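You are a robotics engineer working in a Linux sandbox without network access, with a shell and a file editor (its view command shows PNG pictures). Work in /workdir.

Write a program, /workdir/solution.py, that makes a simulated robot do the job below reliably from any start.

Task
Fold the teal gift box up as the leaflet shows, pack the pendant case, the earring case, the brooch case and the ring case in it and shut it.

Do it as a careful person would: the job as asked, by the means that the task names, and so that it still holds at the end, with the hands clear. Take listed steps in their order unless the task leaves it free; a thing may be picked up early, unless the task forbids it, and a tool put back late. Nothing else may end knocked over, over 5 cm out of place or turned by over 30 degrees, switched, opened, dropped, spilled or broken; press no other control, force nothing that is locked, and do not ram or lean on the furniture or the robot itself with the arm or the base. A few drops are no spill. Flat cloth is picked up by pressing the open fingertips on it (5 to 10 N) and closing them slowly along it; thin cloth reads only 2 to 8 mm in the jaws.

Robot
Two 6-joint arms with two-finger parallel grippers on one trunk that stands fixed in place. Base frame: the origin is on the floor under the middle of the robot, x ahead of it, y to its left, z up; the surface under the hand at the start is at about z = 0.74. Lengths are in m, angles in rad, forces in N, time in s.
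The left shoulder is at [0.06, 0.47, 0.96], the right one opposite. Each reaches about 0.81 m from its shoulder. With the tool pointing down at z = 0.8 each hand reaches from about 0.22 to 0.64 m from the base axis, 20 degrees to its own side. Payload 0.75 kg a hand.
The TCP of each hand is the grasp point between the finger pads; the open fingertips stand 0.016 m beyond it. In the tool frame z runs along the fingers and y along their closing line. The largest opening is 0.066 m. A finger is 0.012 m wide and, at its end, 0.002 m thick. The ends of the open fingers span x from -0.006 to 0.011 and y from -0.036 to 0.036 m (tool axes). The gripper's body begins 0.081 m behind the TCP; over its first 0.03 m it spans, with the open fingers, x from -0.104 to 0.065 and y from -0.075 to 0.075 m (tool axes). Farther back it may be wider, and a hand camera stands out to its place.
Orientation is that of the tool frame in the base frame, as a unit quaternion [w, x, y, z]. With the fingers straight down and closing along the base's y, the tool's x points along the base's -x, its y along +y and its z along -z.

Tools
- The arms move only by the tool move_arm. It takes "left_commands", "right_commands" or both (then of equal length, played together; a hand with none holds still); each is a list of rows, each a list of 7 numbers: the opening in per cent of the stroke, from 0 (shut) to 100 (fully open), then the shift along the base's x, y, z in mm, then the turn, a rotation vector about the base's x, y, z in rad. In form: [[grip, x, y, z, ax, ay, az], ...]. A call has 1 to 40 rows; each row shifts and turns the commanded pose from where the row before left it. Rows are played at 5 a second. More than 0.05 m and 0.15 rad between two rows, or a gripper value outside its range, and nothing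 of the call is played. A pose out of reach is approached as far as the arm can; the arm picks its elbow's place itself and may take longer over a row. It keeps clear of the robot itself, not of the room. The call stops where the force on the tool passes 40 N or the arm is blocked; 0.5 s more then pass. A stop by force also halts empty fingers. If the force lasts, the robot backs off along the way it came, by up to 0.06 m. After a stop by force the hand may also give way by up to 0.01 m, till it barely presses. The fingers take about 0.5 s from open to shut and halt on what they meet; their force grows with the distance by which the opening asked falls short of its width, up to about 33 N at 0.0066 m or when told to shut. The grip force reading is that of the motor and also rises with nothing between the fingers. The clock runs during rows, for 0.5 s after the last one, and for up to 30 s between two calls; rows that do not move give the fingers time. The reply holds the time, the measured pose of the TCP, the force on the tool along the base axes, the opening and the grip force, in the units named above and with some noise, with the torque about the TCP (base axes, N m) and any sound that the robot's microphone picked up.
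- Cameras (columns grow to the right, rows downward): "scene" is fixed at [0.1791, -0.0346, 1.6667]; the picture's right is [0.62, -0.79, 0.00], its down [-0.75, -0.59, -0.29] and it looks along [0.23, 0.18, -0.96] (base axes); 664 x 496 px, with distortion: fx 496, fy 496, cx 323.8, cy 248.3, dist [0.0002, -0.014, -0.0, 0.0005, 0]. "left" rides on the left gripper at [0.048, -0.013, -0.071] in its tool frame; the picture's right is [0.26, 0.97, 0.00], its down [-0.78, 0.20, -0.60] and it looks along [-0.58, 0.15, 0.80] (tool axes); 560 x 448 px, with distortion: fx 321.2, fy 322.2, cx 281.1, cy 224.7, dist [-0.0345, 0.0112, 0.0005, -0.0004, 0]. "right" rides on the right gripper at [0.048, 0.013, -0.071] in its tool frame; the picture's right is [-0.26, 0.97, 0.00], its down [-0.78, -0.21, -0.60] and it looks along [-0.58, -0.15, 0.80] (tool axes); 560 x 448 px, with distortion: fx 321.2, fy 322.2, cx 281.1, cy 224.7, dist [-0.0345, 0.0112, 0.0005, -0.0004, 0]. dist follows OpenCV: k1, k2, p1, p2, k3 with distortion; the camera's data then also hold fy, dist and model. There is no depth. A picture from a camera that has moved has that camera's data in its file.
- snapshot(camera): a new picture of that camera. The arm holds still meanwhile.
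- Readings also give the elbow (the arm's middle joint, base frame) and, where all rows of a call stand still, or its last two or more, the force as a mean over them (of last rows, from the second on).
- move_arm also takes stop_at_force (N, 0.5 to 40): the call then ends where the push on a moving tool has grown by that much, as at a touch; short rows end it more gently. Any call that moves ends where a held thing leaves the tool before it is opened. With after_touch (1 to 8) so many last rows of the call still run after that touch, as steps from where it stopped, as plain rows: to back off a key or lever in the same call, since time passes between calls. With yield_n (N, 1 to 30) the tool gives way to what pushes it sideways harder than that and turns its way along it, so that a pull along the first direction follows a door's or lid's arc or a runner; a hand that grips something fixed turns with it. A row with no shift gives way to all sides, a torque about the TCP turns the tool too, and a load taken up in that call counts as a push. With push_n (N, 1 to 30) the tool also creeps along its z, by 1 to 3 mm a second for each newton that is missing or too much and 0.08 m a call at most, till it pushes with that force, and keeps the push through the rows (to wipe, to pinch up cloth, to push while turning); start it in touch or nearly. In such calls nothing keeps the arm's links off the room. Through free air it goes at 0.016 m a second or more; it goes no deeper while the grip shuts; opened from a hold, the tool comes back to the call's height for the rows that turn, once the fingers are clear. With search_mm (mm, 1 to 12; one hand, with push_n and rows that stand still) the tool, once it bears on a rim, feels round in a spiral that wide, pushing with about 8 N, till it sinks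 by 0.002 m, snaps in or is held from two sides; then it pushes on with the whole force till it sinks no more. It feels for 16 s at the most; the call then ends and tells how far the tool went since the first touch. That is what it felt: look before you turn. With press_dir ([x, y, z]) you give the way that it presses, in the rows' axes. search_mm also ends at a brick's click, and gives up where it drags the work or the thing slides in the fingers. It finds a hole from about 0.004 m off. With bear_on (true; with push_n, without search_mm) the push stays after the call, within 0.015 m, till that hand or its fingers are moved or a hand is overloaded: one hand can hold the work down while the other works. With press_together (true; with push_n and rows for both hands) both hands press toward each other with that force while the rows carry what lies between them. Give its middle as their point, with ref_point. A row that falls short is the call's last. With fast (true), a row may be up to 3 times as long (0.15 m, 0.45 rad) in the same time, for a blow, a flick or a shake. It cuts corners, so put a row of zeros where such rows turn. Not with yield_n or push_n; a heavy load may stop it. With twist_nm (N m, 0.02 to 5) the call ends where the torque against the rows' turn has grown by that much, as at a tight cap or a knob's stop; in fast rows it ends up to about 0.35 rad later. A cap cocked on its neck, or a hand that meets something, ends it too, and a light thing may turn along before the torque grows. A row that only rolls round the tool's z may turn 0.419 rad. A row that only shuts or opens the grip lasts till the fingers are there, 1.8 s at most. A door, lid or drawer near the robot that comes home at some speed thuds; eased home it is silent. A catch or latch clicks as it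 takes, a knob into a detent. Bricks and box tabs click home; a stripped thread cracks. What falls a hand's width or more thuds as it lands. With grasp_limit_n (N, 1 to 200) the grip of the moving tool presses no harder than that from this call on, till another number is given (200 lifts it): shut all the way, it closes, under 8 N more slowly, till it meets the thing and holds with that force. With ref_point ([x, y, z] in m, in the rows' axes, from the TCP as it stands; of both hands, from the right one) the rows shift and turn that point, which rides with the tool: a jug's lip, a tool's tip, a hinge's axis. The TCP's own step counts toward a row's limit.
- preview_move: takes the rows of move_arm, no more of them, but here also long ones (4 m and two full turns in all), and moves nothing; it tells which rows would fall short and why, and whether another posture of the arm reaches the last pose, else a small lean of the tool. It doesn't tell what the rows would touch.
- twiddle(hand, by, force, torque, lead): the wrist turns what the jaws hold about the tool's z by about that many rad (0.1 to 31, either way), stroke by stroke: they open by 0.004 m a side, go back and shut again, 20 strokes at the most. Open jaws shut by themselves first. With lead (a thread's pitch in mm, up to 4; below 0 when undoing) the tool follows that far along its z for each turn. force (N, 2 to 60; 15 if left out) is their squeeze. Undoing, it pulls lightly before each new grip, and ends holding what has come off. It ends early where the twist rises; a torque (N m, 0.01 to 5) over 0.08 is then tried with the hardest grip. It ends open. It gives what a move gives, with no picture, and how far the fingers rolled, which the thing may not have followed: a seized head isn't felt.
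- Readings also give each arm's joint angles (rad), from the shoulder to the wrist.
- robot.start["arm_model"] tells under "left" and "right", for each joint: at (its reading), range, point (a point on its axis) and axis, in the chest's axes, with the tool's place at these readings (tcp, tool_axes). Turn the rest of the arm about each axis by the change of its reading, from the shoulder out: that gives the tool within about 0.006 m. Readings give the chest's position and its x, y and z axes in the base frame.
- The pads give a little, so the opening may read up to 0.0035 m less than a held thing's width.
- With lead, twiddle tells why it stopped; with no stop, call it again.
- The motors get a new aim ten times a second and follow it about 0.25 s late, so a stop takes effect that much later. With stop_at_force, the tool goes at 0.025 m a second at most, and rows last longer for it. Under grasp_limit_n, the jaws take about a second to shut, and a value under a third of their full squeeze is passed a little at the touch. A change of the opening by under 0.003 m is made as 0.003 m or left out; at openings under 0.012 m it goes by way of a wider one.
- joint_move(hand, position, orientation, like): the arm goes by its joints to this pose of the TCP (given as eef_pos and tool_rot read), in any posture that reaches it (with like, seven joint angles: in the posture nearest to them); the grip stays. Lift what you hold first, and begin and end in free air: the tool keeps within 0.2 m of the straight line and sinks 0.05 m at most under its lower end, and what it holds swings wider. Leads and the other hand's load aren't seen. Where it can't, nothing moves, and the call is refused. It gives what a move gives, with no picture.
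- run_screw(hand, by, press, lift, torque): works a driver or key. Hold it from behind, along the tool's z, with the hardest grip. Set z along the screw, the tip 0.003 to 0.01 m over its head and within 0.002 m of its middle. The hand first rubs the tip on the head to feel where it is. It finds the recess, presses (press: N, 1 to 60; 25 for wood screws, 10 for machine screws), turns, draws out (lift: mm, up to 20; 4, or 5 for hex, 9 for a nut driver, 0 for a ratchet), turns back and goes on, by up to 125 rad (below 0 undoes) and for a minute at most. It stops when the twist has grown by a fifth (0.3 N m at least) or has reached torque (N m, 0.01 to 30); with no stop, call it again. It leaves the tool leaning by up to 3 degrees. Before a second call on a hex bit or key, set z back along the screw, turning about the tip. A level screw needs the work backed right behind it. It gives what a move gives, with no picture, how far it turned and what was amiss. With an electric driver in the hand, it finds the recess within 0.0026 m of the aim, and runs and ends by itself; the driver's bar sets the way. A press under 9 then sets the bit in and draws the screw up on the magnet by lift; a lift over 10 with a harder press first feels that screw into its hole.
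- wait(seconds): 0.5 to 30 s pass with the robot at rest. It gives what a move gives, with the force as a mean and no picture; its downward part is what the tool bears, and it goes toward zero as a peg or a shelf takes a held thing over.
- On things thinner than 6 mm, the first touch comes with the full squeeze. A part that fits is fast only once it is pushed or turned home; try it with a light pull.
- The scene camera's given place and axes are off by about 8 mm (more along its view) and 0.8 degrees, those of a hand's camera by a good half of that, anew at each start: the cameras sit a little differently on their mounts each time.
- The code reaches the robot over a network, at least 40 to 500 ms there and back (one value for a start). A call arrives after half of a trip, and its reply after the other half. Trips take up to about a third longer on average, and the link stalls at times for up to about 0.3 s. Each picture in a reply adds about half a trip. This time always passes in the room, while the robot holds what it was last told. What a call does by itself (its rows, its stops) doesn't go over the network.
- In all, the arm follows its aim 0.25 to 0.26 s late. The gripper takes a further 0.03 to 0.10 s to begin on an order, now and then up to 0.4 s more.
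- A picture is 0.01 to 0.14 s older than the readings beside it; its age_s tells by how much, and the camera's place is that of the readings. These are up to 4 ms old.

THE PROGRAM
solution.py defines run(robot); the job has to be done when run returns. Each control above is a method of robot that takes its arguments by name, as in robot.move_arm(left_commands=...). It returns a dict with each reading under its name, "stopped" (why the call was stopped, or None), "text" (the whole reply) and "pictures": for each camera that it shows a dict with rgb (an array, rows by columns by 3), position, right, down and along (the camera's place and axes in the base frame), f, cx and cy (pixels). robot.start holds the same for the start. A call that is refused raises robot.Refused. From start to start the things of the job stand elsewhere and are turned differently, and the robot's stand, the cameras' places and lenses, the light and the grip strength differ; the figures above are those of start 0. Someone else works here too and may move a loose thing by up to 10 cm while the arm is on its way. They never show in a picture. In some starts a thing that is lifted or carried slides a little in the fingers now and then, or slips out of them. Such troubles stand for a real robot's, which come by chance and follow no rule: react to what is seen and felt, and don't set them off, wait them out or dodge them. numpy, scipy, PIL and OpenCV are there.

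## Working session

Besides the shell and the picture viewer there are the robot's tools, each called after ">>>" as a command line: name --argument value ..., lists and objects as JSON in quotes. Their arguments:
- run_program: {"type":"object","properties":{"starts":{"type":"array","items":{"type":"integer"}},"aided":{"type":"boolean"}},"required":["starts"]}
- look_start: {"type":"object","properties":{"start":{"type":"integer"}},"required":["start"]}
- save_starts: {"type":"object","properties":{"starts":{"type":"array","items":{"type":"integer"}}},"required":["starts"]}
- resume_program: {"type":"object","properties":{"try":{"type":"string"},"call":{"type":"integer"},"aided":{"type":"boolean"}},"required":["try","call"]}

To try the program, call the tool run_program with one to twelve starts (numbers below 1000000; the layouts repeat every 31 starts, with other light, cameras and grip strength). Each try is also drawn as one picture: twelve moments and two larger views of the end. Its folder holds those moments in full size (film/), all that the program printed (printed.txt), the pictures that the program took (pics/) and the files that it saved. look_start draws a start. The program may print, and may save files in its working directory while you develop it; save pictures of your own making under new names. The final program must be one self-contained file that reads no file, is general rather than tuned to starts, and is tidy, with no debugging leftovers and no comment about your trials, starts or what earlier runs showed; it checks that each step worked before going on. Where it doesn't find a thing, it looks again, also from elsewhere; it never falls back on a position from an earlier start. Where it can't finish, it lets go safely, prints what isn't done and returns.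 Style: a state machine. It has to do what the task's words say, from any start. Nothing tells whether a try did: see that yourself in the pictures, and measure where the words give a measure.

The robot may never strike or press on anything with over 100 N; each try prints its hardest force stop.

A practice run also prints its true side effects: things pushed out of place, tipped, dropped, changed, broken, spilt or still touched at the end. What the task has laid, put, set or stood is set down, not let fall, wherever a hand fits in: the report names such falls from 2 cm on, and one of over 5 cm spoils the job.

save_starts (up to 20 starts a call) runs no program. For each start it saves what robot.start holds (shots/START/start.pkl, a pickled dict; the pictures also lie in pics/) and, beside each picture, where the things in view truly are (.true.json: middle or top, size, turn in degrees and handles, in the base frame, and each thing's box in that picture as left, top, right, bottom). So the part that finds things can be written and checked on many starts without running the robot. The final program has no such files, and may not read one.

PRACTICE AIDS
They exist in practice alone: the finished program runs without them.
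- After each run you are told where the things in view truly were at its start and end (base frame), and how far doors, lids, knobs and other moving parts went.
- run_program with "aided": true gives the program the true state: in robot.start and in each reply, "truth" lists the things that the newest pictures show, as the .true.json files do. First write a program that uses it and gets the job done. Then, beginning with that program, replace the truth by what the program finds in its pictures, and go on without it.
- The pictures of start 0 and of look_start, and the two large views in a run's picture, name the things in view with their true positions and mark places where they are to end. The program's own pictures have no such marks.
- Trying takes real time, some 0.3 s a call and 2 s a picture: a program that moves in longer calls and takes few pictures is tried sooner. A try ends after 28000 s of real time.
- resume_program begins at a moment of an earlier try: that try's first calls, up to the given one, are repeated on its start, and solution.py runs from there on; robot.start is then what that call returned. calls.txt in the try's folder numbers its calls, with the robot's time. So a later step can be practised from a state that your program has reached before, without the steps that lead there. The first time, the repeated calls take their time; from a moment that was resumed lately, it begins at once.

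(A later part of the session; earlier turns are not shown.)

```bash
cd /workdir; cat src/f_acts.py
```

```text
# ---------------------------------------------------------------- looking

SIGHT = {"left": unit([-0.72, 0.15, 0.68]), "right": unit([-0.72, -0.15, 0.68])}    # clear of the fingers, tool axes
LENS = np.array([0.048, 0.0, -0.071])
SURE = 0.05                                # the lead from which a crease's angle counts as seen


def view_poses(rig, side, target, distances, leans=(0, 25, 45)):
    """(pose, joints) from which this hand's camera sees a point, with room all round the hand."""
    chain, found = rig.hands[side].chain, []
    card = carry(rig.belief.box(), card_points(rig.belief.angles()))
    home = np.arctan2(*(chain.shoulder - target)[1::-1])
    for distance, lean, veer, spin in product(distances, leans, (0, -60, 60), range(0, 360, 60)):
        if lean or not veer:
            rot = (turn((home + veer * DEG) * EZ) @ turn(lean * DEG * EY) @ turn(spin * DEG * EZ) @ turn(40 * DEG * EY)
                   @ DOWN)
            pose = frame(rot, target - rot @ (LENS + distance * SIGHT[side]))
            q = chain.joints(pose)
            corners = hand_corners(pose, STROKE)
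            if (chain.room(q) > 0.2 and corners[:, 2].min() > TABLE_Z + 0.06 and rig.room.hand_fits(corners - 0.02 * EX)
                    and clearance(pose, STROKE, card, card) > 0.015):
                found.append((pose, q))
    return found


def park(rig, *sides):
    rig.play({side: rig.route(side, parking(side)) for side in sides if gap(rig.aim(side), parking(side))[0] > 0.01})


def make_way(rig, side, *poses):
    """Park the other hand if it is near any of these poses or the way there."""
    other, path = OTHER[side], [rig.aim(side), *poses]
    spots = [between(a, b, share) for a, b in zip(path, path[1:]) for share in (0.33, 0.67, 1)]
    swept = np.concatenate([hand_balls(shifted(spot, z * EZ), STROKE) for spot in spots for z in (0, 0.08)])
    if balls_apart(swept, hand_balls(rig.aim(other), STROKE)) < 0.08:
        park(rig, other)


def look_from(rig, side, poses):
    """Bring a hand to the first of these poses that it can get to. Returns its picture, or None."""
    for pose in poses:
        with suppress(NoWay):
            make_way(rig, side, pose)
            rig.travel(side, pose, STROKE, margin=0.03)
            return rig.picture(side)
    return None


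def views_of(rig, target, sides=SIDES, leans=(0, 25, 45)):
    """Pictures of a point, each from another place: by the hands' cameras, and at last from above."""
    lenses = []
    for side in (*sides, *sides):
        views = [(pose, q) for pose, q in view_poses(rig, side, target, (0.2, 0.26), leans)
                 if all(np.linalg.norm(carry(pose, LENS) - lens) > 0.09 for lens in lenses)]
        views.sort(key=lambda view: np.linalg.norm((view[1] - rig.hands[side].q) * (2, 2, 2, 1, 1, 0.6)))
        picture = look_from(rig, side, [pose for pose, _ in views[:4]])
        if picture:
            lenses.append(carry(rig.aim(side), LENS))
            yield picture
    park(rig, *SIDES)
    yield rig.picture("scene")


def fit_creases(belief, picture, creases, sure):
    """Fit the box with some creases read afresh. Returns which of them showed, or None if the picture disagrees."""
    for _ in range(2):
        start, readings = belief.state(), {}
        if creases:
            belief.fit_box(picture, borne_by(creases))
            readings = belief.scan(picture, creases)
        shown = [name for name, (_, lead, _) in readings.items() if lead > sure]
        anew = {name: angle for name, (angle, _, news) in readings.items() if name in shown or news > SURE}
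        scanned = belief.box()
        belief.restore(start)
        for name, angle in with_top(anew).items():
            belief.guess(name, angle, (10 if name not in shown else 6 if name in ROLL[1:] else 3) * DEG)
        if not belief.fit_box(picture):
            break
        if not anew or gap(scanned, belief.box())[0] < 3 * MM:
            counts = {name: belief.agreement(picture, borne_by([name])) for name in creases}
            if any(counts[name][0] < 0.45 * counts[name][1] for name in anew):
                break
            return [name for name, (good, count) in counts.items() if name in shown
                    or (good >= max(15, 0.8 * count) and belief.spread(name)[0] < 2 * DEG and name not in ROLL)]
        place = belief["place"]
        belief.restore(start)
        belief.guess("place", place, [3 * MM, 3 * MM, 0.02])
    return None


def take_in(belief, picture, creases=(), searches=((0.025, 15 * DEG), (0.125, 45 * DEG)), sure=SURE):
    """Bring the box's estimate up to date. Returns which of some creases showed, or None if the box did not."""
    before = belief.state()
    for reach in (None, *searches):
        if reach:
            belief.search([picture], reach)
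        shown = fit_creases(belief, picture, creases, sure)
        if shown is not None:
            return shown
        belief.restore(before)
    return None


def examine(rig, creases, side="left"):
    """Look at the box until it is found and the first of these creases shows; each further view settles it more."""
    belief, found = rig.belief, False
    target = carry(belief.box(), card_points(belief.angles(), creases[:1] or ["floor"]).mean(axis=0))
    for count, picture in enumerate(views_of(rig, target, (side, OTHER[side]), (25, 45)), 1):
        shown = take_in(belief, picture, creases, sure=SURE / count)
        found |= shown is not None
        if shown is not None and set(creases[:1]) <= set(shown):
            break
    if not found:
        raise Trouble("the box is not to be seen")


def confirm(rig, side):
    """Before touching the box: see from close by that it lies where it was."""
    belief, before = rig.belief, rig.belief.box()
    belief.disturb(1.5 * MM)
    if take_in(belief, rig.picture(side), searches=()) is None and take_in(belief, rig.picture("scene")) is None:
        raise Trouble("the box is not to be seen")
    distance, angle = gap(before, belief.box())
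    if distance > 0.015 or angle > 6 * DEG:
        raise Trouble("the box has moved")


def survey(rig, side, count):
    """Pictures of the blank from postures as unlike as can be, which show the arm's own errors."""
    middle, views = rig.belief.box()[:3, 3], []
    toward = unit((rig.hands[side].chain.shoulder - middle) * (1, 1, 0))
    for aside in (0, 0.05, 0.1):
        if len(views) < 4 * count:
            views += view_poses(rig, side, middle + aside * toward, (0.22, 0.30))
    taken, chosen = [rig.hands[side].q], []
    for _ in range(min(count, len(views))):
        pose, q = max(views, key=lambda view: min(np.linalg.norm((view[1] - q) * (2, 2, 2, 1, 1.5, 0.6)) for q in taken))
        taken.append(q)
        chosen.append((pose, q))
    while chosen:
        pose, _ = chosen.pop(int(np.argmin([abs(q - rig.hands[side].q).max() for _, q in chosen])))
        yield from filter(None, [look_from(rig, side, [pose])])


def overlook(rig):
    """With the hands out of the way, see the box and what stands around it from above. Returns the picture."""
    park(rig, *SIDES)
    picture = rig.picture("scene")
    if take_in(rig.belief, picture) is not None:
        rig.room.see(rig.belief, picture)
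    return picture


# ---------------------------------------------------------------- touching the box

def on_box(rig, keys):
    box = rig.belief.box()
    return [Key(box @ key.pose, key.opening, box[:3, :3] @ key.push) for key in keys]


def shut_on(keys):
    return [key._replace(opening=0.0) for key in keys]


def pushing(keys, push):
    return [key._replace(push=push) for key in keys]


def follow(rig, side, keys, speed=0.05, **options):
    """Play keys that are given in the box frame."""
    stopped = rig.move(side, *on_box(rig, keys), speed=speed, **options)
    if stopped:
        raise Trouble(f"the {side} hand was stopped: {stopped}")


def follow_held(rig, side, keys, speed):
    """Play keys while the other hand, which bears on the box, pushes against them."""
    track, holder = rig.track(side, on_box(rig, keys), speed), rig.hands[OTHER[side]]
    stopped = rig.play({side: track,
                        holder.side: [(holder.goal, 0.0, (-0.6, -0.6, 0) * push + holder.push * EZ) for *_, push in track]})
    if stopped:
        raise Trouble(f"the {side} hand was stopped: {stopped}")


def reach_for(rig, side, stroke):
    """Bring a hand to the start of a stroke and look from there. Returns the keys for the box as it is seen."""
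    rig.travel(side, rig.belief.box() @ stroke.keys[0].pose, stroke.keys[0].opening)
    confirm(rig, side)
    return stroke.make(rig.belief.angles())


def press(rig, side, hold, force, look=True):
    """Bear down on the box: with the shut fingers, or, where the hold has them open, by a wall that they pinch."""
    key = hold.keys[0]

    def over(height):
        return rig.within_reach(side, lifted(rig.belief.box() @ key.pose, height))

    if look:
        make_way(rig, side, over(0))
        rig.travel(side, over(0.04), STROKE)
        confirm(rig, side)
    rig.travel(side, over(0.04), key.opening)
    rig.move(side, over(0.018 if key.opening else 0.007))
    if key.opening or key.pose[2, 3] > 0.04:   # the top of a wall is narrow
        rig.settle(side)
    rig.holder, rig.hold = side, key
    if key.opening:
        follow(rig, side, [key], 0.04)
        if rig.grip(side, 0.0, grasp_limit_n=18) < 0.3 * MM:
            raise Trouble("the fingers missed the wall")
    follow(rig, side, shut_on([key, key._replace(push=-force * EZ)]), 0.03)
    rig.bear(side, force)
    rig.belief.disturb(2 * MM)


def unpress(rig, side):
    if rig.holder and rig.hold.opening:
        rig.move(side, rig.aim(side))
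        rig.grip(side, rig.hold.opening, grasp_limit_n=200)
    rig.holder = None
    rig.move(side, rig.aim(side), *(rig.within_reach(side, lifted(rig.aim(side), h)) for h in (0.018, 0.05)))
    rig.belief.disturb(2 * MM)


def haul(rig, way):
    """Slide the box through these places: by a standing wall if it has one, else under the pressing fingers."""
    belief = rig.belief
    while way:
        angles, boxes = belief.angles(), placed([belief["place"], *way])
        walls = standing_walls(angles)
        grips = [grip for wall in walls
                 for grip in choices(partial(wall_keys, wall), angles, [wall, *ROLL], u=millimetres(0, -30, 30),
                                     pitch=degrees(0, -25, 25, -45, 45), flip=FLIPS)]
        options = []
        for grip, side in product(grips or holds_on(product([0], (0, -45, 45), [3]), [angles]), SIDES):
            ease, chain = grip.ease(rig, side, boxes), rig.hands[side].chain
            steady = np.r_[True, abs(np.diff(chain.joints(boxes @ grip.poses[-1]), axis=0)).max(axis=1) < 1]
            span = np.cumprod(np.isfinite(ease) & steady).sum()
            options.append((span, ease[:span].min(initial=1), side, grip))
        span, _, side, grip = max(options, key=lambda option: option[:2])
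        if span < 2:
            raise Trouble("no hand can slide the box")
        make_way(rig, side, *(boxes[:span] @ grip.poses[-1]))
        if grips:
            keys = reach_for(rig, side, grip)
            follow(rig, side, keys)
            if rig.grip(side, 0.0, grasp_limit_n=15) < 0.5 * MM:
                raise Trouble("the fingers missed the wall")
            rig.move(side, *[shifted(box @ keys[-1].pose, MM * EZ) for box in boxes[1:span]], speed=0.06)
            rig.grip(side, FORK, grasp_limit_n=200)
            rig.back_off(side, 0.04)
        else:
            press(rig, side, grip, 6.0)
            rig.move(side, *[Key(box @ grip.poses[0], 0.0, -6 * EZ) for box in boxes[1:span]], speed=0.05)
            unpress(rig, side)
        belief.guess("place", way[span - 2], [5 * MM, 5 * MM, 0.05])
        examine(rig, [], side)
        distance, angle = gap(belief.box(), boxes[span - 1])
        way = way[span - 1:] if distance < 0.025 and angle < 12 * DEG else []
```

```bash
cd /workdir; cat src/e_strokes.py
```

```text
# ---------------------------------------------------------------- strokes
# A fold frame is a crease's own: x out along the unfolded panel, y toward its inner face, z along the hinge.
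# A hand in it leans outward by `lean` and along the hinge by `pitch`; `flip` turns it half round.

LENGTH = {"side": 40.1 * MM, "wing": 32.2 * MM, "flap": 31.5 * MM, "inner": 39.4 * MM, "front": 41.6 * MM,
          "lid": 124.8 * MM}
SWEEP_FORCE = {"side": 6.5, "wing": 7.0, "flap": 11.0, "front": 5.0}      # what a crease takes at the finger, in N
ROLL = ("front", "top", "inner")
COVER = ("back", "lid", "flap")
SQUARE = np.pi / 2
FORK = 0.03                                # the opening at which one finger works alone
OUTER, INNER = 1, -1


def kind_of(crease):
    return crease.split()[-1]


def length_of(crease):
    return LENGTH[kind_of(crease)]


def fold_frame(crease, angles):
    panel = PANELS[crease]
    own = frame(np.c_[np.cross(EZ, panel.axis), EZ, panel.axis], panel.pivot)
    return panel_frames(np.eye(4), angles)[panel.parent] @ own


def edge_at(length, angle, u):
    """Where the back of a panel ends, in its fold frame."""
    return length * radial(angle) + CARD / 2 * radial(angle - SQUARE) + u * EZ


def fork(point, opening, finger, lean, pitch, flip):
    """A pose that closes across the hinge, with the outer or the inner fingertip at a point."""
    across = np.array([np.cos(lean), -np.sin(lean), 0])
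    along = -np.cos(pitch) * np.array([np.sin(lean), np.cos(lean), 0]) - np.sin(pitch) * EZ
    pose = tool_pose(point, along, flip * across, TIP + flip * finger * opening / 2 * EY)
    return shifted(pose, 5 * MM * abs(pose[1, 0]) * EY)


def behind(hinge, angle, length, overlap, u, opening, finger, lean, pitch, flip):
    """A pose in which one finger touches the back of a panel, reaching this far over its edge."""
    way = max(angle, SQUARE)
    point = hinge + edge_at(length, angle, u) - overlap * radial(way)
    pose = fork((point[0], max(point[1], 3 * MM), point[2]), opening, finger, lean, pitch, flip)
    spots, out = carry(pose, finger_points(flip * finger, opening)) - hinge, radial(way - SQUARE)
    past_edge = (length - spots @ radial(angle)) / max(out @ radial(angle), 1e-6)
    past_back = (spots @ radial(angle + SQUARE) + CARD / 2) / max(-out @ radial(angle + SQUARE), 1e-6)
    return shifted(pose, np.minimum(past_edge, past_back).max() * out)


def coming_to(keys, aside, height=0.025):
    """The keys, after two more that come down beside the first and then close in on it."""
    first = keys[0]._replace(pose=shifted(keys[0].pose, aside), push=NO_PUSH)
    return [first._replace(pose=shifted(first.pose, -height * first.pose[:3, 2])), first] + keys


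def lift_keys(crease, u, pitch, flip, angles, tilt=0.0, end=50 * DEG):
    """One finger stands on the blank, the other takes a flat panel by its edge; tilting the hand raises the edge."""
    length, base, spare = length_of(crease), fold_frame(crease, angles), 6.5 * MM
    stand = np.array([-min(0.02, STROKE - length - spare), CARD / 2, u])

    def key(angle, spare=0.0, height=0.0):
        reach = edge_at(length, angle, u) - stand
        width = min(np.linalg.norm(reach) + spare, STROKE)
        pose = fork(stand + height * EY, width, INNER, -np.arctan2(reach[1], reach[0]) - tilt, pitch, flip)
        return Key(base @ pose, width, angles={**angles, crease: angle})

    return ([key(0, spare, height * MM) for height in (30, 7, 0)] + [key(angle) for angle in np.linspace(0, end, 7)]
            + [key(end, STROKE, height * MM) for height in (4, 30)])


def last_hinge(creases, angles):
    """The hinge of the last of some panels in a row and its angle, in the fold frame of the first."""
    hinge = (inverse(fold_frame(creases[0], angles)) @ fold_frame(creases[-1], angles))[:3, 3] * (1, 1, 0)
    return hinge, sum(angles[name] for name in creases)


def sweep_keys(creases, end, u, lean, pitch, flip, angles):
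    """The outer finger gets behind the raised edge of a row of panels and carries the first round to the end angle."""
    length, start, base, keys = length_of(creases[-1]), angles[creases[0]], fold_frame(creases[0], angles), []
    force = SWEEP_FORCE[kind_of(creases[0])]
    for turned in np.linspace(0, end - start, int((end - start) / (11 * DEG)) + 2):
        load = min(1, turned / (15 * DEG))
        state = {**angles, creases[0]: start + turned, **{name: angles[name] + 7 * DEG * load for name in creases[1:]}}
        hinge, angle = last_hinge(creases, state)
        overlap = length * np.interp(angle, (35 * DEG, 60 * DEG), (0.5, 0.27))
        pose = behind(hinge, angle, length, overlap, u, FORK, OUTER, lean, pitch, flip)
        keys.append(Key(base @ pose, FORK, base[:3, :3] @ radial(max(angle, 50 * DEG) + SQUARE) * force * load, state))
    return coming_to(keys, 8 * MM * base[:3, 0])


def there_and_back(start, peak, rest, count):
    return [*np.linspace(start, peak, count), *np.linspace(peak, rest, count // 2 + 1)[1:]]


def ear_keys(ear, end, pitch, flip, angles):
    """The fingers take an ear by its faces from above, turn it about its hinge, and last draw its side upright."""
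    side = PANELS[ear].parent

    def key(angle, lean=min(angles[side], 84 * DEG), over=0.0):
        state = {**angles, ear: angle, side: lean}
        base = fold_frame(ear, state)
        up = np.sign(base[2, 2]) * EZ
        height = carry(inverse(base), PANELS[side].pivot) * EZ + (23 * MM + over) * up
        along = -np.cos(pitch) * up - np.sin(pitch) * radial(angle)
        return Key(base @ tool_pose(0.032 * radial(angle) + height, along, flip * radial(angle + SQUARE)), 0.026,
                   angles=state)

    return ([key(angles[ear], over=0.035)] + [key(angle) for angle in there_and_back(angles[ear], end, 87 * DEG, 13)]
            + [key(87 * DEG, SQUARE)])


def crimp_keys(u, pitch, flip, angles):
    """The fingers take the inner wall by its faces and bend it, its foot pressed on the table to spare the wall top."""
    base = fold_frame("front", angles)

    def key(stage, over=0.0):
        state = {**angles, **dict(zip(ROLL, stage))}
        hinge, angle = last_hinge(ROLL, state)
        point = hinge + (0.011 + over) * radial(angle) + u * EZ
        return Key(base @ fork(point, 0.0, OUTER, SQUARE - angle, pitch, flip), 0.026, -stage[3] * EZ, state)

    stages = np.array([[angles[name] / DEG for name in ROLL] + [0], (12, 18, 26, 6), (0, 12, 42, 22), (0, 12, 92, 22),
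                       (0, 12, 75, 6), (36, 12, 42, 0)]) * (DEG, DEG, DEG, 1)
    return [key(stages[0], 0.045)] + [key(stage) for a, b in zip(stages, stages[1:])
                                      for stage in np.linspace(a, b, 4)[:-1]] + [key(stages[-1])]


def roll_keys(u, lean, pitch, flip, angles):
    """The inner finger stands the front up, folds the inner wall down and draws it and the top in over the ears."""
    base, keys = fold_frame("front", angles), []
    stages = np.array([[angles[name] / DEG for name in ROLL], (88, 22, max(50, angles["inner"] / DEG + 8)),
                       (88, 22, 115), (88, 55, 122)]) * DEG
    for share in np.r_[np.linspace(0, 0.15, 4), np.linspace(0.2, 1, 13)]:
        state = {**angles, **{name: np.interp(share, (0, 0.2, 0.8, 1), values) for name, values in zip(ROLL, stages.T)}}
        hinge, angle = last_hinge(ROLL, state)
        reach, force, tilt, spare = (np.interp(share, (0, 0.2, 0.35, 0.8, 1), values) for values in (
            np.array([27, 33, 34, 34, 34]) * MM, (1, 6, 8, 8, 8), lean * np.array([0.45, 1, 1, 0.75, 0]),
            np.array([8, 8, 0, 0, 0]) * MM))
        wall = edge_at(0.025, stages[-1, 0], 0)[0]
        width = (wall - (hinge + edge_at(reach, angle, 0))[0]) / np.cos(tilt) + spare if share >= 0.2 else 0.048
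        push = force * radial(min(angle, np.pi) + SQUARE)
        pose = behind(hinge, angle, LENGTH["inner"], LENGTH["inner"] - reach, u, width, INNER, tilt, pitch, flip)
        keys.append(Key(base @ pose, width, base[:3, :3] @ push, state))
    return coming_to(keys, 12 * MM * base[:3, 0])


def wall_keys(wall, u, pitch, flip, angles):
    """The fingers come down astride a standing wall, to take it by its faces and hold it upright."""
    base, edge = fold_frame(wall, angles), length_of(wall) * radial(angles[wall])
    middle = np.array([-3.4 * MM if wall == "front" else edge[0] / 2, edge[1], u])
    return [Key(base @ fork(middle + over * EY, 0.0, OUTER, 0.0, pitch, flip), FORK + abs(edge[0]),
                angles={**angles, wall: angle})
            for over, angle in ((0.02, angles[wall]), (-0.02, max(angles[wall], 82 * DEG)))]


def clamp_keys(wall, u, lean, pitch, flip, angles):
    """The open fingers stand astride the top of a wall, leaning away from the box, to pinch it and bear down on it."""
    overlap = 0.016
    edge = edge_at(length_of(wall), angles[wall], u) + CARD * radial(angles[wall] + SQUARE)
    width = (CARD + (overlap - 3 * MM) * np.sin(lean)) / np.cos(lean)
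    pose = fork(edge - overlap * radial(SQUARE - lean), width, INNER, lean, pitch, flip)
    return [Key(fold_frame(wall, angles) @ pose, width + 0.018, angles=angles)]


def choices(make, angles, touched, **options):
    """Of the strokes for all combinations of these options, each given as {value: cost}, those that have room."""
    strokes = (Stroke(partial(make, *(value for value, _ in combination)), angles, sum(cost for _, cost in combination))
               for combination in product(*(option.items() for option in options.values())))
    return [stroke for stroke in strokes if stroke.is_clear(touched)]


def degrees(*values, best=0, cost=0.003):
    return {value * DEG: abs(value - best) * cost for value in values}


def millimetres(*values, best=0, cost=0.001):
    return {value * MM: abs(value - best) * cost for value in values}


FLIPS = {1: 0.0, -1: 0.0}


def back_keys(wing, along, lean, share, flip, angles, end=91 * DEG):
    """The fingers take a standing wing by its faces, and raise the lid and the back wall by it."""
    spot = PANELS[wing].pivot * (1, 0, 1) + along * EY + 14 * MM * np.cross(EZ, PANELS[wing].axis)

    def key(angle, over=0.0):
        state = {**angles, "back": angle}
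        face = panel_frames(np.eye(4), state)[wing]
        rot = turn((lean + share * (angle - angles["back"])) * EX) @ turn(8 * DEG * PANELS[wing].axis)
        return Key(tool_pose(carry(face, spot) + over * rot @ EZ, rot @ -EZ, flip * rot @ EX), 0.026, angles=state)

    return [key(angles["back"], 0.04)] + [key(angle) for angle in there_and_back(angles["back"], end, 34 * DEG, 10)]


def lid_keys(u, lean, pitch, flip, angles, end=66 * DEG):
    """The inner finger gets behind the lid and carries it over, till the outer one stands behind the back wall."""
    base, keys = fold_frame("back", angles), []
    width = (60 * MM * np.sin(end) + 0.5 * MM) / np.cos(lean)
    stages = np.r_[np.linspace((angles["back"], angles["lid"], 0.035), (SQUARE, 5 * DEG, 0.04), 6),
                   np.linspace((SQUARE, 15 * DEG, 0.052), (SQUARE, 35 * DEG, 0.065), 3),
                   np.linspace((SQUARE, 50 * DEG, 0.065), (SQUARE, end, 0.065), 3)]
    for back, lid, overlap in stages:
        lid = max(lid, min(angles["lid"], 50 * DEG))
        state = {**angles, "back": back, "lid": lid}
        pose = behind(*last_hinge(COVER[:2], state), LENGTH["lid"], overlap, u, width, INNER, lean, pitch, flip)
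        push = radial(back + lid + SQUARE) * 0.25 / (LENGTH["lid"] - overlap)
        keys.append(Key(base @ pose, width, base[:3, :3] @ push, state))
    return coming_to(keys, 0.022 * EY)


def lowered(key, lid, force):
    """The last of the lid's keys, tipped about its outer fingertip till the lid is at this angle."""
    tips = carry(key.pose, [TIP + s * key.opening / 2 * EY for s in (1, -1)])
    pivot = tips[tips[:, 1].argmax()]
    return Key(swing(pivot, (lid - key.angles["lid"]) * EX) @ key.pose, key.opening, force, {**key.angles, "lid": lid})


def tuck_keys(stages, u, lean, pitch, flip, angles):
    """The shut fingers, from the front, carry the flap through these angles of back wall, lid and flap."""
    base, keys = fold_frame("back", angles), []
    for stage in stages:
        state = {**angles, **dict(zip(COVER, stage))}
        hinge, angle = last_hinge(COVER, state)
        pose = behind(hinge, angle, LENGTH["flap"], 0.011, u, 0.0, OUTER, -lean, pitch, flip)
        force = np.interp(state["flap"], (angles["flap"], 105 * DEG), (1, 7))
        keys.append(Key(base @ pose, 0.0, base[:3, :3] @ radial(angle + SQUARE) * force, state))
    return keys


def rim_key(u, lean, pitch, flip, angles):
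    """The shut fingers lie across the top of the front wall, leaning away from the box."""
    pose = fold_frame("back", angles) @ fork(np.zeros(3), 0.0, OUTER, -lean, pitch, flip)
    return Key(laid_over(pose, RIM * MM + u * EX), 0.0, angles=angles)


def front_keys(u, lean, pitch, flip, angles):
    """All that the hand at the front does while the lid is shut: it holds the rim, then folds the flap."""
    stages = np.array([(90, 67, 50), (90, 71, 108)]) * DEG
    return [rim_key(u, lean, pitch, flip, angles)] + tuck_keys(stages, u, lean, pitch, flip, angles)


def grasp_key(name, axis, pitch, flip):
    """The open fingers round a case, in its frame, closing along one of its axes."""
    across = flip * np.eye(3)[axis]
    along = turn(pitch * across) @ -EZ
    tip = (CASE_FOOT + 10 * MM) * EZ + along * (3.5 * MM - 5 * MM * abs(np.sin(pitch))) / np.cos(pitch)
    return Key(tool_pose(tip, along, across), 2 * CASES[name][axis] + 6 * MM)


def setting_keys(slot, grasp, angles):
    """The fingers bring a case down onto its place in the box."""
    return [Key(shifted(slot @ grasp.pose, height * EZ), grasp.opening, angles=angles) for height in (0.05, 0.025, 0.0)]
```

```bash
cd /workdir; for s in 10 18 21 22 23; do echo == $s; grep -nE "PLAN|TROUBLE" runs/080_start$s/log.txt | cut -d: -f2- | cut -c1-110 | awk '!/(lift|fold) the (left|right)/' | tail -n 16; done
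```

```text
== 10
268 PLAN 1s fold the inner wall down right 0.14 [-0.015, 0.559, -0.262, -1.0] [([-92, 4, 41], [0.0, 0.0, 0.0, 
282 TROUBLE the box is not to be seen
296 PLAN 0s stand the right side upright right 0.25 [0.02, 0.436, 1.0] []  
299 TROUBLE the box is not to be seen
309 PLAN 1s fold the inner wall down right 0.09 [-0.03, 0.559, -0.262, 1.0] [([-94, 10, 40], [0.0, 0.0, 0.384,
322 TROUBLE the box is not to be seen
336 PLAN 0s stand the right side upright right 0.23 [0.02, 0.436, -1.0] []  
346 PLAN 1s fold the inner wall down right 0.08 [-0.03, 0.559, -0.262, -1.0] [([-92, -4, 41], [0.0, 0.0, 0.0, 
360 TROUBLE the box is not to be seen
374 PLAN 0s stand the right side upright right 0.22 [0.0, 0.785, -1.0] []  
377 TROUBLE the box is not to be seen
387 PLAN 5s fold the inner wall down right 0.09 [-0.015, 0.559, -0.262, -1.0] [([-94, 4, 41], [0.0, 0.0, 0.0, 
389 PLAN 5s fold the inner wall down right 0.09 [-0.015, 0.559, -0.262, -1.0] [([-94, 4, 41], [0.0, 0.0, 0.0, 
398 PLAN 1s fold the inner wall down right 0.11 [-0.015, 0.559, -0.262, -1.0] [([-93, 4, 41], [0.0, 0.0, 0.0, 
411 TROUBLE the box is not to be seen
425 PLAN 5s fold the inner wall down right 0.02 [-0.03, 0.559, -0.262, 1.0] [([-93, 10, 41], [0.0, 0.0, 0.384,
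== 18
133 TROUBLE no hand can slide the box
255 PLAN 0s lift the inner left 0.40 [0.0, 0.0, -1.0] []  
280 PLAN 4s fold the front up right 0.04 [1.396, -0.03, 0.384, -0.524, 1.0] [([-36, 40, 19], [0.0, 0.0, 0.0])]
282 PLAN 4s fold the front up right 0.04 [1.396, -0.03, 0.384, -0.524, 1.0] [([-36, 40, 19], [0.0, 0.0, 0.0])]
291 PLAN 4s fold the front up right 0.02 [1.396, -0.03, 0.384, -0.524, -1.0] [([0, 44, 19], [0.0, 0.0, 1.571])
293 PLAN 4s fold the front up right 0.02 [1.396, -0.03, 0.559, -0.262, -1.0] [([0, 44, 19], [0.0, 0.0, 1.571])
302 PLAN 4s fold the front up right 0.10 [1.396, 0.0, 0.559, 0.262, -1.0] [([44, 40, 19], [0.0, 0.0, 0.0])] 4 
304 PLAN 4s fold the front up right 0.10 [1.396, 0.03, 0.559, 0.262, -1.0] [([0, 44, 19], [0.0, 0.0, 1.571])] 
313 PLAN 1s fold the front up right 0.17 [1.396, 0.03, 0.559, 0.262, -1.0] [([0, 44, 19], [0.0, 0.0, 1.571])] 
334 PLAN 0s crease the inner wall left 0.30 [0.03, 0.0, -1.0] []  
346 TROUBLE no hand finds a way to fold the inner wall down
356 PLAN 0s crease the inner wall left 0.21 [0.03, 0.0, -1.0] []  
371 TROUBLE no hand finds a way to fold the inner wall down
381 TROUBLE no hand finds a way to fold the inner wall down
391 TROUBLE no hand finds a way to fold the inner wall down
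401 TROUBLE no hand finds a way to fold the inner wall down
== 21
189 PLAN 1s lift the inner left 0.34 [0.0, 0.0, 1.0] [] 2 [ 409.6  120.2 -115.2]
191 PLAN 1s lift the inner left 0.34 [0.0, 0.0, 1.0] [] 2 [ 409.6  120.3 -115.2]
200 PLAN 0s lift the inner left 0.40 [0.0, 0.0, 1.0] []  
227 PLAN 1s fold the front up left 0.15 [1.396, 0.03, 0.384, 0.524, 1.0] [([93, -4, 41], [0.0, 0.175, 0.0, 1.0
253 PLAN 0s crease the inner wall left 0.17 [0.03, 0.524, 1.0] []  
264 PLAN 1s fold the inner wall down left 0.18 [0.03, 0.559, 0.524, 1.0] [([95, -4, 41], [0.0, 0.175, 0.0, 1.0
316 TROUBLE the fingers missed the wall
332 PLAN 1s fold the inner wall down left 0.09 [0.015, 0.559, 0.524, 1.0] [([95, -4, 41], [0.0, 0.175, 0.0, 1.
348 TROUBLE the left hand was stopped: stopped in row 9 (left hand): the force on the tool passed its limit at
362 PLAN 0s stand the left side upright left 0.39 [0.0, 0.0, 1.0] []  
371 PLAN 1s fold the inner wall down left 0.07 [0.0, 0.559, 0.524, 1.0] [([96, 4, 41], [0.0, 0.175, 0.0, -1.0]
403 PLAN 6s fold the inner wall down right 0.15 [-0.03, 0.559, -0.262, 1.0] [([-91, 29, 41], [0.025, 0.0, 0.0,
405 PLAN 6s fold the inner wall down right 0.15 [-0.03, 0.559, -0.262, 1.0] [([-91, 29, 41], [0.025, 0.0, 0.0,
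414 PLAN 1s fold the inner wall down right 0.21 [-0.03, 0.559, -0.262, 1.0] [([-92, 29, 41], [0.025, 0.0, 0.0,
430 TROUBLE the right hand was stopped: stopped in row 13 (right hand): the force on the tool passed its limit
444 PLAN 1s fold the inner wall down right 0.12 [-0.03, 0.559, -0.262, 1.0] [([-31, 49, 19], [0.384, 3.665, 4.
== 22
214 PLAN 0s lift the inner left 0.36 [0.0, 0.0, -1.0] []  
238 PLAN 5s fold the front up right 0.10 [1.396, 0.03, 0.559, 0.262, -1.0] [([0, 44, 19], [0.0, 0.0, 1.571])] 
240 PLAN 3s fold the front up right 0.12 [1.396, 0.03, 0.559, 0.262, -1.0] [([0, 44, 19], [0.0, 0.0, 1.571])] 
249 PLAN 1s fold the front up right 0.16 [1.396, 0.03, 0.559, 0.262, -1.0] [([0, 44, 19], [0.0, 0.0, 1.571])] 
267 TROUBLE no hand finds a way to fold the inner wall down
279 PLAN 6s fold the inner wall down left -0.25 [-0.03, 0.559, -0.262, -1.0] [([-94, -8, 43], [0.0, 0.175, -0.
281 PLAN 6s fold the inner wall down left -0.25 [-0.03, 0.559, -0.262, -1.0] [([-94, -8, 43], [0.0, 0.175, -0.
290 TROUBLE no hand finds a way to fold the inner wall down
300 PLAN 0s crease the inner wall left 0.09 [0.03, 0.262, -1.0] []  
311 TROUBLE no hand finds a way to fold the inner wall down
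321 TROUBLE no hand finds a way to fold the inner wall down
331 TROUBLE no hand finds a way to fold the inner wall down
341 TROUBLE no hand finds a way to fold the inner wall down
== 23
380 PLAN 0s crease the inner wall left 0.40 [0.0, 0.0, -1.0] []  
395 PLAN 5s fold the inner wall down right 0.07 [-0.03, 0.559, 0.0, -1.0] [([-93, 10, 41], [0.0, 0.0, 0.384, 1
397 PLAN 5s fold the inner wall down right 0.07 [-0.03, 0.559, 0.0, -1.0] [([-93, 10, 41], [0.0, 0.0, 0.384, 1
409 PLAN 1s fold the inner wall down right 0.20 [-0.03, 0.559, 0.0, -1.0] [([-92, 10, 41], [0.0, 0.0, 0.384, 1
437 TROUBLE the left hand was stopped: stopped in row 2 (left hand): the force on the tool passed its limit at
449 PLAN 0s stand the right side upright right 0.18 [-0.02, 0.436, -1.0] []  
453 TROUBLE the fingers did not close on the right side
463 PLAN 0s stand the right side upright right 0.14 [0.0, 0.436, -1.0] []  
467 TROUBLE the fingers did not close on the right side
477 PLAN 1s stand the right side upright right 0.31 [0.0, 0.0, 1.0] [] 3 [398.   23.  -91.1]
479 PLAN 0s stand the right side upright right 0.31 [0.0, 0.0, 1.0] [] 3 [398.   23.  -91.1]
488 PLAN 0s stand the right side upright right 0.39 [0.0, 0.0, 1.0] []  
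493 TROUBLE the fingers did not close on the right side
503 PLAN 0s stand the right side upright right 0.38 [0.02, 0.0, -1.0] []  
507 TROUBLE the fingers did not close on the right side
517 PLAN 0s stand the right side upright right 0.33 [0.0, 0.436, -1.0] []  
```

```bash
cd /workdir; W=200 ./L 205 300 080_start10 | grep -v "^ *[0-9]* bear"
```

```text
205 f [87] l [55 66 24] miss [ 0.3 0.7 -0. ] F [ 7 -1 -3] w 2.4 | y-18 t0 RB 87
206 grip 200 l [54 65 24] miss [-0.1 0.2 -0.5] F [ 5 -1 -3] w 26.4 | y-18 t0 RB 86
211 look l ok 112/115 0.99 B 348 175 y-18.5 RB 87 ['RB 87(17,0)'] | y-18 t0 RB 86 
211 PLAN 0s lift the inner left 0.40 [0.0, 0.0, -1.0] [] 
213 look l ok 75/87 0.98 B 350 175 y-18.6 | y-18 t0 fr 0 top -0 in 0 Ls 82 Rs 83 LF 87 RF 85 OFF [('LF', 75, '87')]
214 f [0, -1, 0] l [ -1 -126 8] miss [-0.6 0.2 -0.4] F [0 0 2] w 66.0 | y-18 t0 fr 0 top -0 in 0 Ls 82 Rs 83 LF 87 RF 85
218 f [0, -1, 0] l [ 2 -128 3] miss [ 1.8 -1.6 1.3] F [-6 5 17] w 65.2 | y-18 t0 fr 0 top -0 in 0 Ls 82 Rs 83 LF 87 RF 85
220 f [0, -1, 0] l [ 2 -128 3] miss [ 2. -1.5 0.5] F [ 4 -4 24] w 65.2 | y-18 t0 fr -0 top 0 in 0 Ls 82 Rs 83 LF 87 RF 85
221 f [0, -1, 0] l [ 2 -128 3] miss [ 1.6 -1.3 1. ] F [-4 4 16] w 65.6 | y-18 t0 fr -0 top 0 in 0 Ls 82 Rs 83 LF 87 RF 85
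223 f [0, -1, 0] l [ 2 -128 3] miss [ 1.8 -1.5 0.6] F [ 3 -1 29] w 65.2 | y-18 t0 fr -0 top 0 in 0 Ls 82 Rs 83 LF 87 RF 85
225 f [0, -1, 0] l [ 2 -126 2] miss [ 1.7 -2.3 0.4] F [ 4 -6 22] w 58.8 | y-18 t0 fr -0 top 1 in 0 Ls 82 Rs 83 LF 87 RF 85
226 grip 10.0 l [ 2 -124 3] miss [ 1.6 -1.1 0.7] F [ 3 -4 24] w 56.4 | y-18 t0 fr -0 top 1 in 0 Ls 82 Rs 83 LF 87 RF 85
227 f [0, -1, 50] l [ 1 -118 18] miss [ 1.3 -1.7 0.6] F [ 3 -8 19] w 52.4 | y-18 t0 fr -0 top 31 in 15 Ls 82 Rs 83 LF 87 RF 85
228 grip 200 l [ 1 -117 18] miss [ 1.4 -0.8 0.7] F [ 3 -8 17] w 52.8 | y-18 t0 fr -0 top 9 in -1 Ls 82 Rs 83 LF 87 RF 85
229 f [0, -1, 50] l [ 1 -123 51] miss [ 1. -0.5 0.3] F [ 1 0 -3] w 64.8 | y-18 t0 fr -0 top 9 in -1 Ls 82 Rs 83 LF 87 RF 85
231 look l ok 75/92 0.98 B 349 177 y-18.3 in 10 ['in 15(2,0)'] | y-18 t0 fr -0 top 9 in -1 Ls 82 Rs 83 LF 87 RF 85 OFF [('LF', 76, '87'), ('top', -1, '9'), ('in', 10, '-1')]
234 look r ok 251/276 0.96 B 348 178 y-18.1 in 6 ['in 6(27,0)'] | y-18 t0 fr -0 top 9 in -1 Ls 82? Rs 83 LF 87? RF 85 OFF [('top', 2, '9'), ('in', 6, '-1')]
234 PLAN 1s fold the front up right 0.29 [1.396, 0.03, 0.559, -0.262, -1.0] [([0, 44, 19], [0.0, 0.0, 1.571])] 
236 look l ok 80/80 1.00 B 349 178 y-18.2 | y-18 t0 fr -0 top 9 in -1? Ls 82 Rs 83 LF 87 RF 85 OFF [('top', 2, '9')]
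239 f [1, 2, 6] l [ 0 39 3] miss [ 0.3 -1.3 0.4] F [ 2 -1 16] w 0.0 | y-18 t0 fr -0 top 9 in -1? Ls 82 Rs 83 LF 87 RF 85
241 look r ok 71/78 0.99 B 348 179 y-18.5 | y-18 t0 fr -0 top 9 in -1 Ls 82 Rs 83 LF 86 RF 85? OFF [('in', 5, '-1')]
242 f [1, 3, 5] r [ -28 -148 17] miss [ 1.8 -2.1 -1.4] F [-1 -4 2] w 30.0 | y-18 t0 fr -0 top 9 in -1 Ls 82 Rs 83 LF 86 RF 85
245 h [80, 10, 12] r [-30 -57 84] miss [ 0.3 -0.1 -1.7] F [ -2 -10 1] w 30.4 | y-18 t0 fr 78 top 21 in 6 Ls 82 Rs 83 LF 87 RF 87
247 h [31, 10, 12] r [ -29 -107 54] miss [1.2 2.3 1.6] F [0 2 2] w 30.0 | y-18 t0 fr 44 top 12 in 2 Ls 82 Rs 83 LF 88 RF 86
251 look r ok 199/206 0.96 B 346 178 y-18.5 fr 138 in 6 ['fr 135(1,16) in 114(0,0)'] | y-18 t0 fr 44 top 12? in 1 Ls 82 Rs 83 LF 88 RF 86 OFF [('fr', 138, '44')]
254 look l FAIL 46/149 0.93 B 346 178 y-18.5 fr 138 in 6 ['fr 15(11,83) in 90(0,78)', 'fr 84(5,6) in 111(0,9)', 'fr 84(5,6) in 111(0,9)'] | y-18 t0 fr 44 top 12 in 1 Ls 82 Rs 83 LF 88 RF 86 OFF [('fr'
257 look r ok 259/294 0.94 B 347 178 y-18.5 fr 31 in 132 ['fr 33(10,45) in 132(0,37)'] | y-18 t0 fr 44 top 12 in 1 Ls 82? Rs 83 LF 88 RF 86 OFF [('fr', 31, '44'), ('top', 83, '12'), ('in', 132, '1')]
257 PLAN 4s fold the inner wall down right 0.05 [-0.015, 0.559, -0.262, -1.0] [([-92, 4, 41], [0.0, 0.0, 0.0, 1.0]), ([-71, -58, 62], [0.785, -2.094, 3.142])] 5 [406.9 102.9 -68.5]
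259 look s ok 281/388 0.85 B 347 178 y-18.5 | y-18 t0 fr 44? top 12? in 1? Ls 82 Rs 83? LF 88? RF 86? 
259 PLAN 4s fold the inner wall down right 0.05 [-0.015, 0.559, -0.262, -1.0] [([-92, 4, 41], [0.0, 0.0, 0.0, 1.0]), ([-71, -58, 62], [0.785, -2.094, 3.142])] 5 [407. 102.9 -68.5]
261 look l ok 88/109 0.99 B 347 177 y-18.5 | y-18 t0 fr 44 top 12 in 1 Ls 82 Rs 83? LF 88 RF 86 OFF [('fr', 31, '44'), ('top', 80, '12'), ('in', 131, '1')]
262 f [31, 80, 131] l [-88 0 24] miss [1.4 0.2 1. ] F [1 0 3] w 36.0 | y-18 t0 fr 44 top 12 in 1 Ls 82 Rs 83? LF 88 RF 86
263 grip 15 l [-88 0 23] miss [ 1. 0.3 -0.3] F [0 1 4] w 2.4 | y-18 t0 fr 43 top 12 in 1 Ls 89 Rs 83? LF 87 RF 86
265 grip 200 l [24 17 26] miss [ 1. -0.4 1.3] F [-3 0 2] w 30.4 | y-68 t0 fr 43 top 12 in 1 Ls 82 Rs 83? LF 87 RF 85
268 look l ok 226/284 0.98 B 406 104 y-67.7 | y-68 t0 fr 43 top 12 in 1 Ls 82 Rs 83? LF 87 RF 85? OFF [('fr', 31, '43'), ('top', 80, '12'), ('in', 131, '1')]
268 PLAN 1s fold the inner wall down right 0.14 [-0.015, 0.559, -0.262, -1.0] [([-92, 4, 41], [0.0, 0.0, 0.0, 1.0]), ([-71, -58, 62], [0.785, -2.094, 3.142])] 
270 look l ok 99/101 0.99 B 407 105 y-68.0 | y-68 t0 fr 43 top 12 in 1 Ls 82 Rs 83? LF 87 RF 85 OFF [('fr', 31, '43'), ('top', 80, '12'), ('in', 131, '1')]
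276 f [31, 80, 131] l [-93 -1 25] miss [-0.9 -1.3 -0.4] F [0 1 2] w 21.2 | y-68 t0 fr 43 top 12 in 1 Ls 82 Rs 83? LF 87 RF 85
277 grip 18 l [-93 -2 24] miss [-0.5 -1.5 -1.4] F [ 0 -1 3] w 2.0 | y-68 t0 fr 42 top 12 in 1 Ls 89 Rs 83? LF 87 RF 85
278 f [31, 80, 131] l [-93 -1 24] miss [-0.4 -1.5 -1.5] F [ 1 0 15] w 2.0 | y-68 t0 fr 42 top 12 in 1 Ls 89 Rs 83? LF 87 RF 85
281 look r FAIL 2/44 0.99 B 407 105 y-68.0 | y-68 t0 fr 35 top 12 in 1 Ls 90 Rs 82 LF 87 RF 85 OFF [('Ls', 82, '90'), ('top', 80, '12'), ('in', 131, '1')]
282 look s FAIL 0/0 0.00 B 407 105 y-68.0 | y-68 t0 fr 35 top 12 in 1 Ls 90 Rs 82 LF 87 RF 85 OFF [('Ls', 82, '90'), ('top', 80, '12'), ('in', 131, '1')]
282 TROUBLE the box is not to be seen
286 grip 200 r [ 21 -128 22] miss [ 2. -1.7 -3.6] F [0 1 1] w 66.0 | y-69 t0 fr 34 top 11 in 1 Ls 90 Rs 82 LF 87 RF 85
289 grip 200 l [-93 -1 24] miss [-0.3 -0.1 0.1] F [1 0 0] w 20.8 | y-68 t0 fr 34 top 11 in 1 Ls 82 Rs 82 LF 87 RF 85
294 look s ok 263/374 0.85 B 402 109 y-68.2 | y-68 t0 fr 34 top 11 in 1? Ls 82 Rs 82? LF 87 RF 85? OFF [('top', 77, '11')]
296 look r ok 217/285 0.93 B 403 110 y-68.4 fr 30 in 128 ['fr 33(34,0) in 12(0,0)'] | y-68 t0 fr 34 top 11 in 1 Ls 82 Rs 82 LF 87 RF 85 OFF [('Rs', 70, '82'), ('RF', 78, '85'), ('RB', 93, '86'), ('top
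296 PLAN 0s stand the right side upright right 0.25 [0.02, 0.436, 1.0] [] 
298 look r FAIL 16/77 0.88 B 403 110 y-68.4 | y-68 t0 Rs 82 OFF [('Rs', 70, '82'), ('RF', 78, '85'), ('RB', 93, '86'), ('top', 79, '11'), ('in', 128, '1')]
299 look s FAIL 59/139 0.95 B 403 110 y-68.4 | y-68 t0 Rs 82 OFF [('Rs', 70, '82'), ('RF', 78, '85'), ('RB', 93, '86'), ('top', 79, '11'), ('in', 128, '1')]
299 TROUBLE the box is not to be seen
END 432 {'fold the inner wall down': 5, 'stand the right side upright': 3} ['the box is not to be seen', 'the box is not to be seen', 'the box is not to be seen', 'the box is not to be seen', 'the box
```

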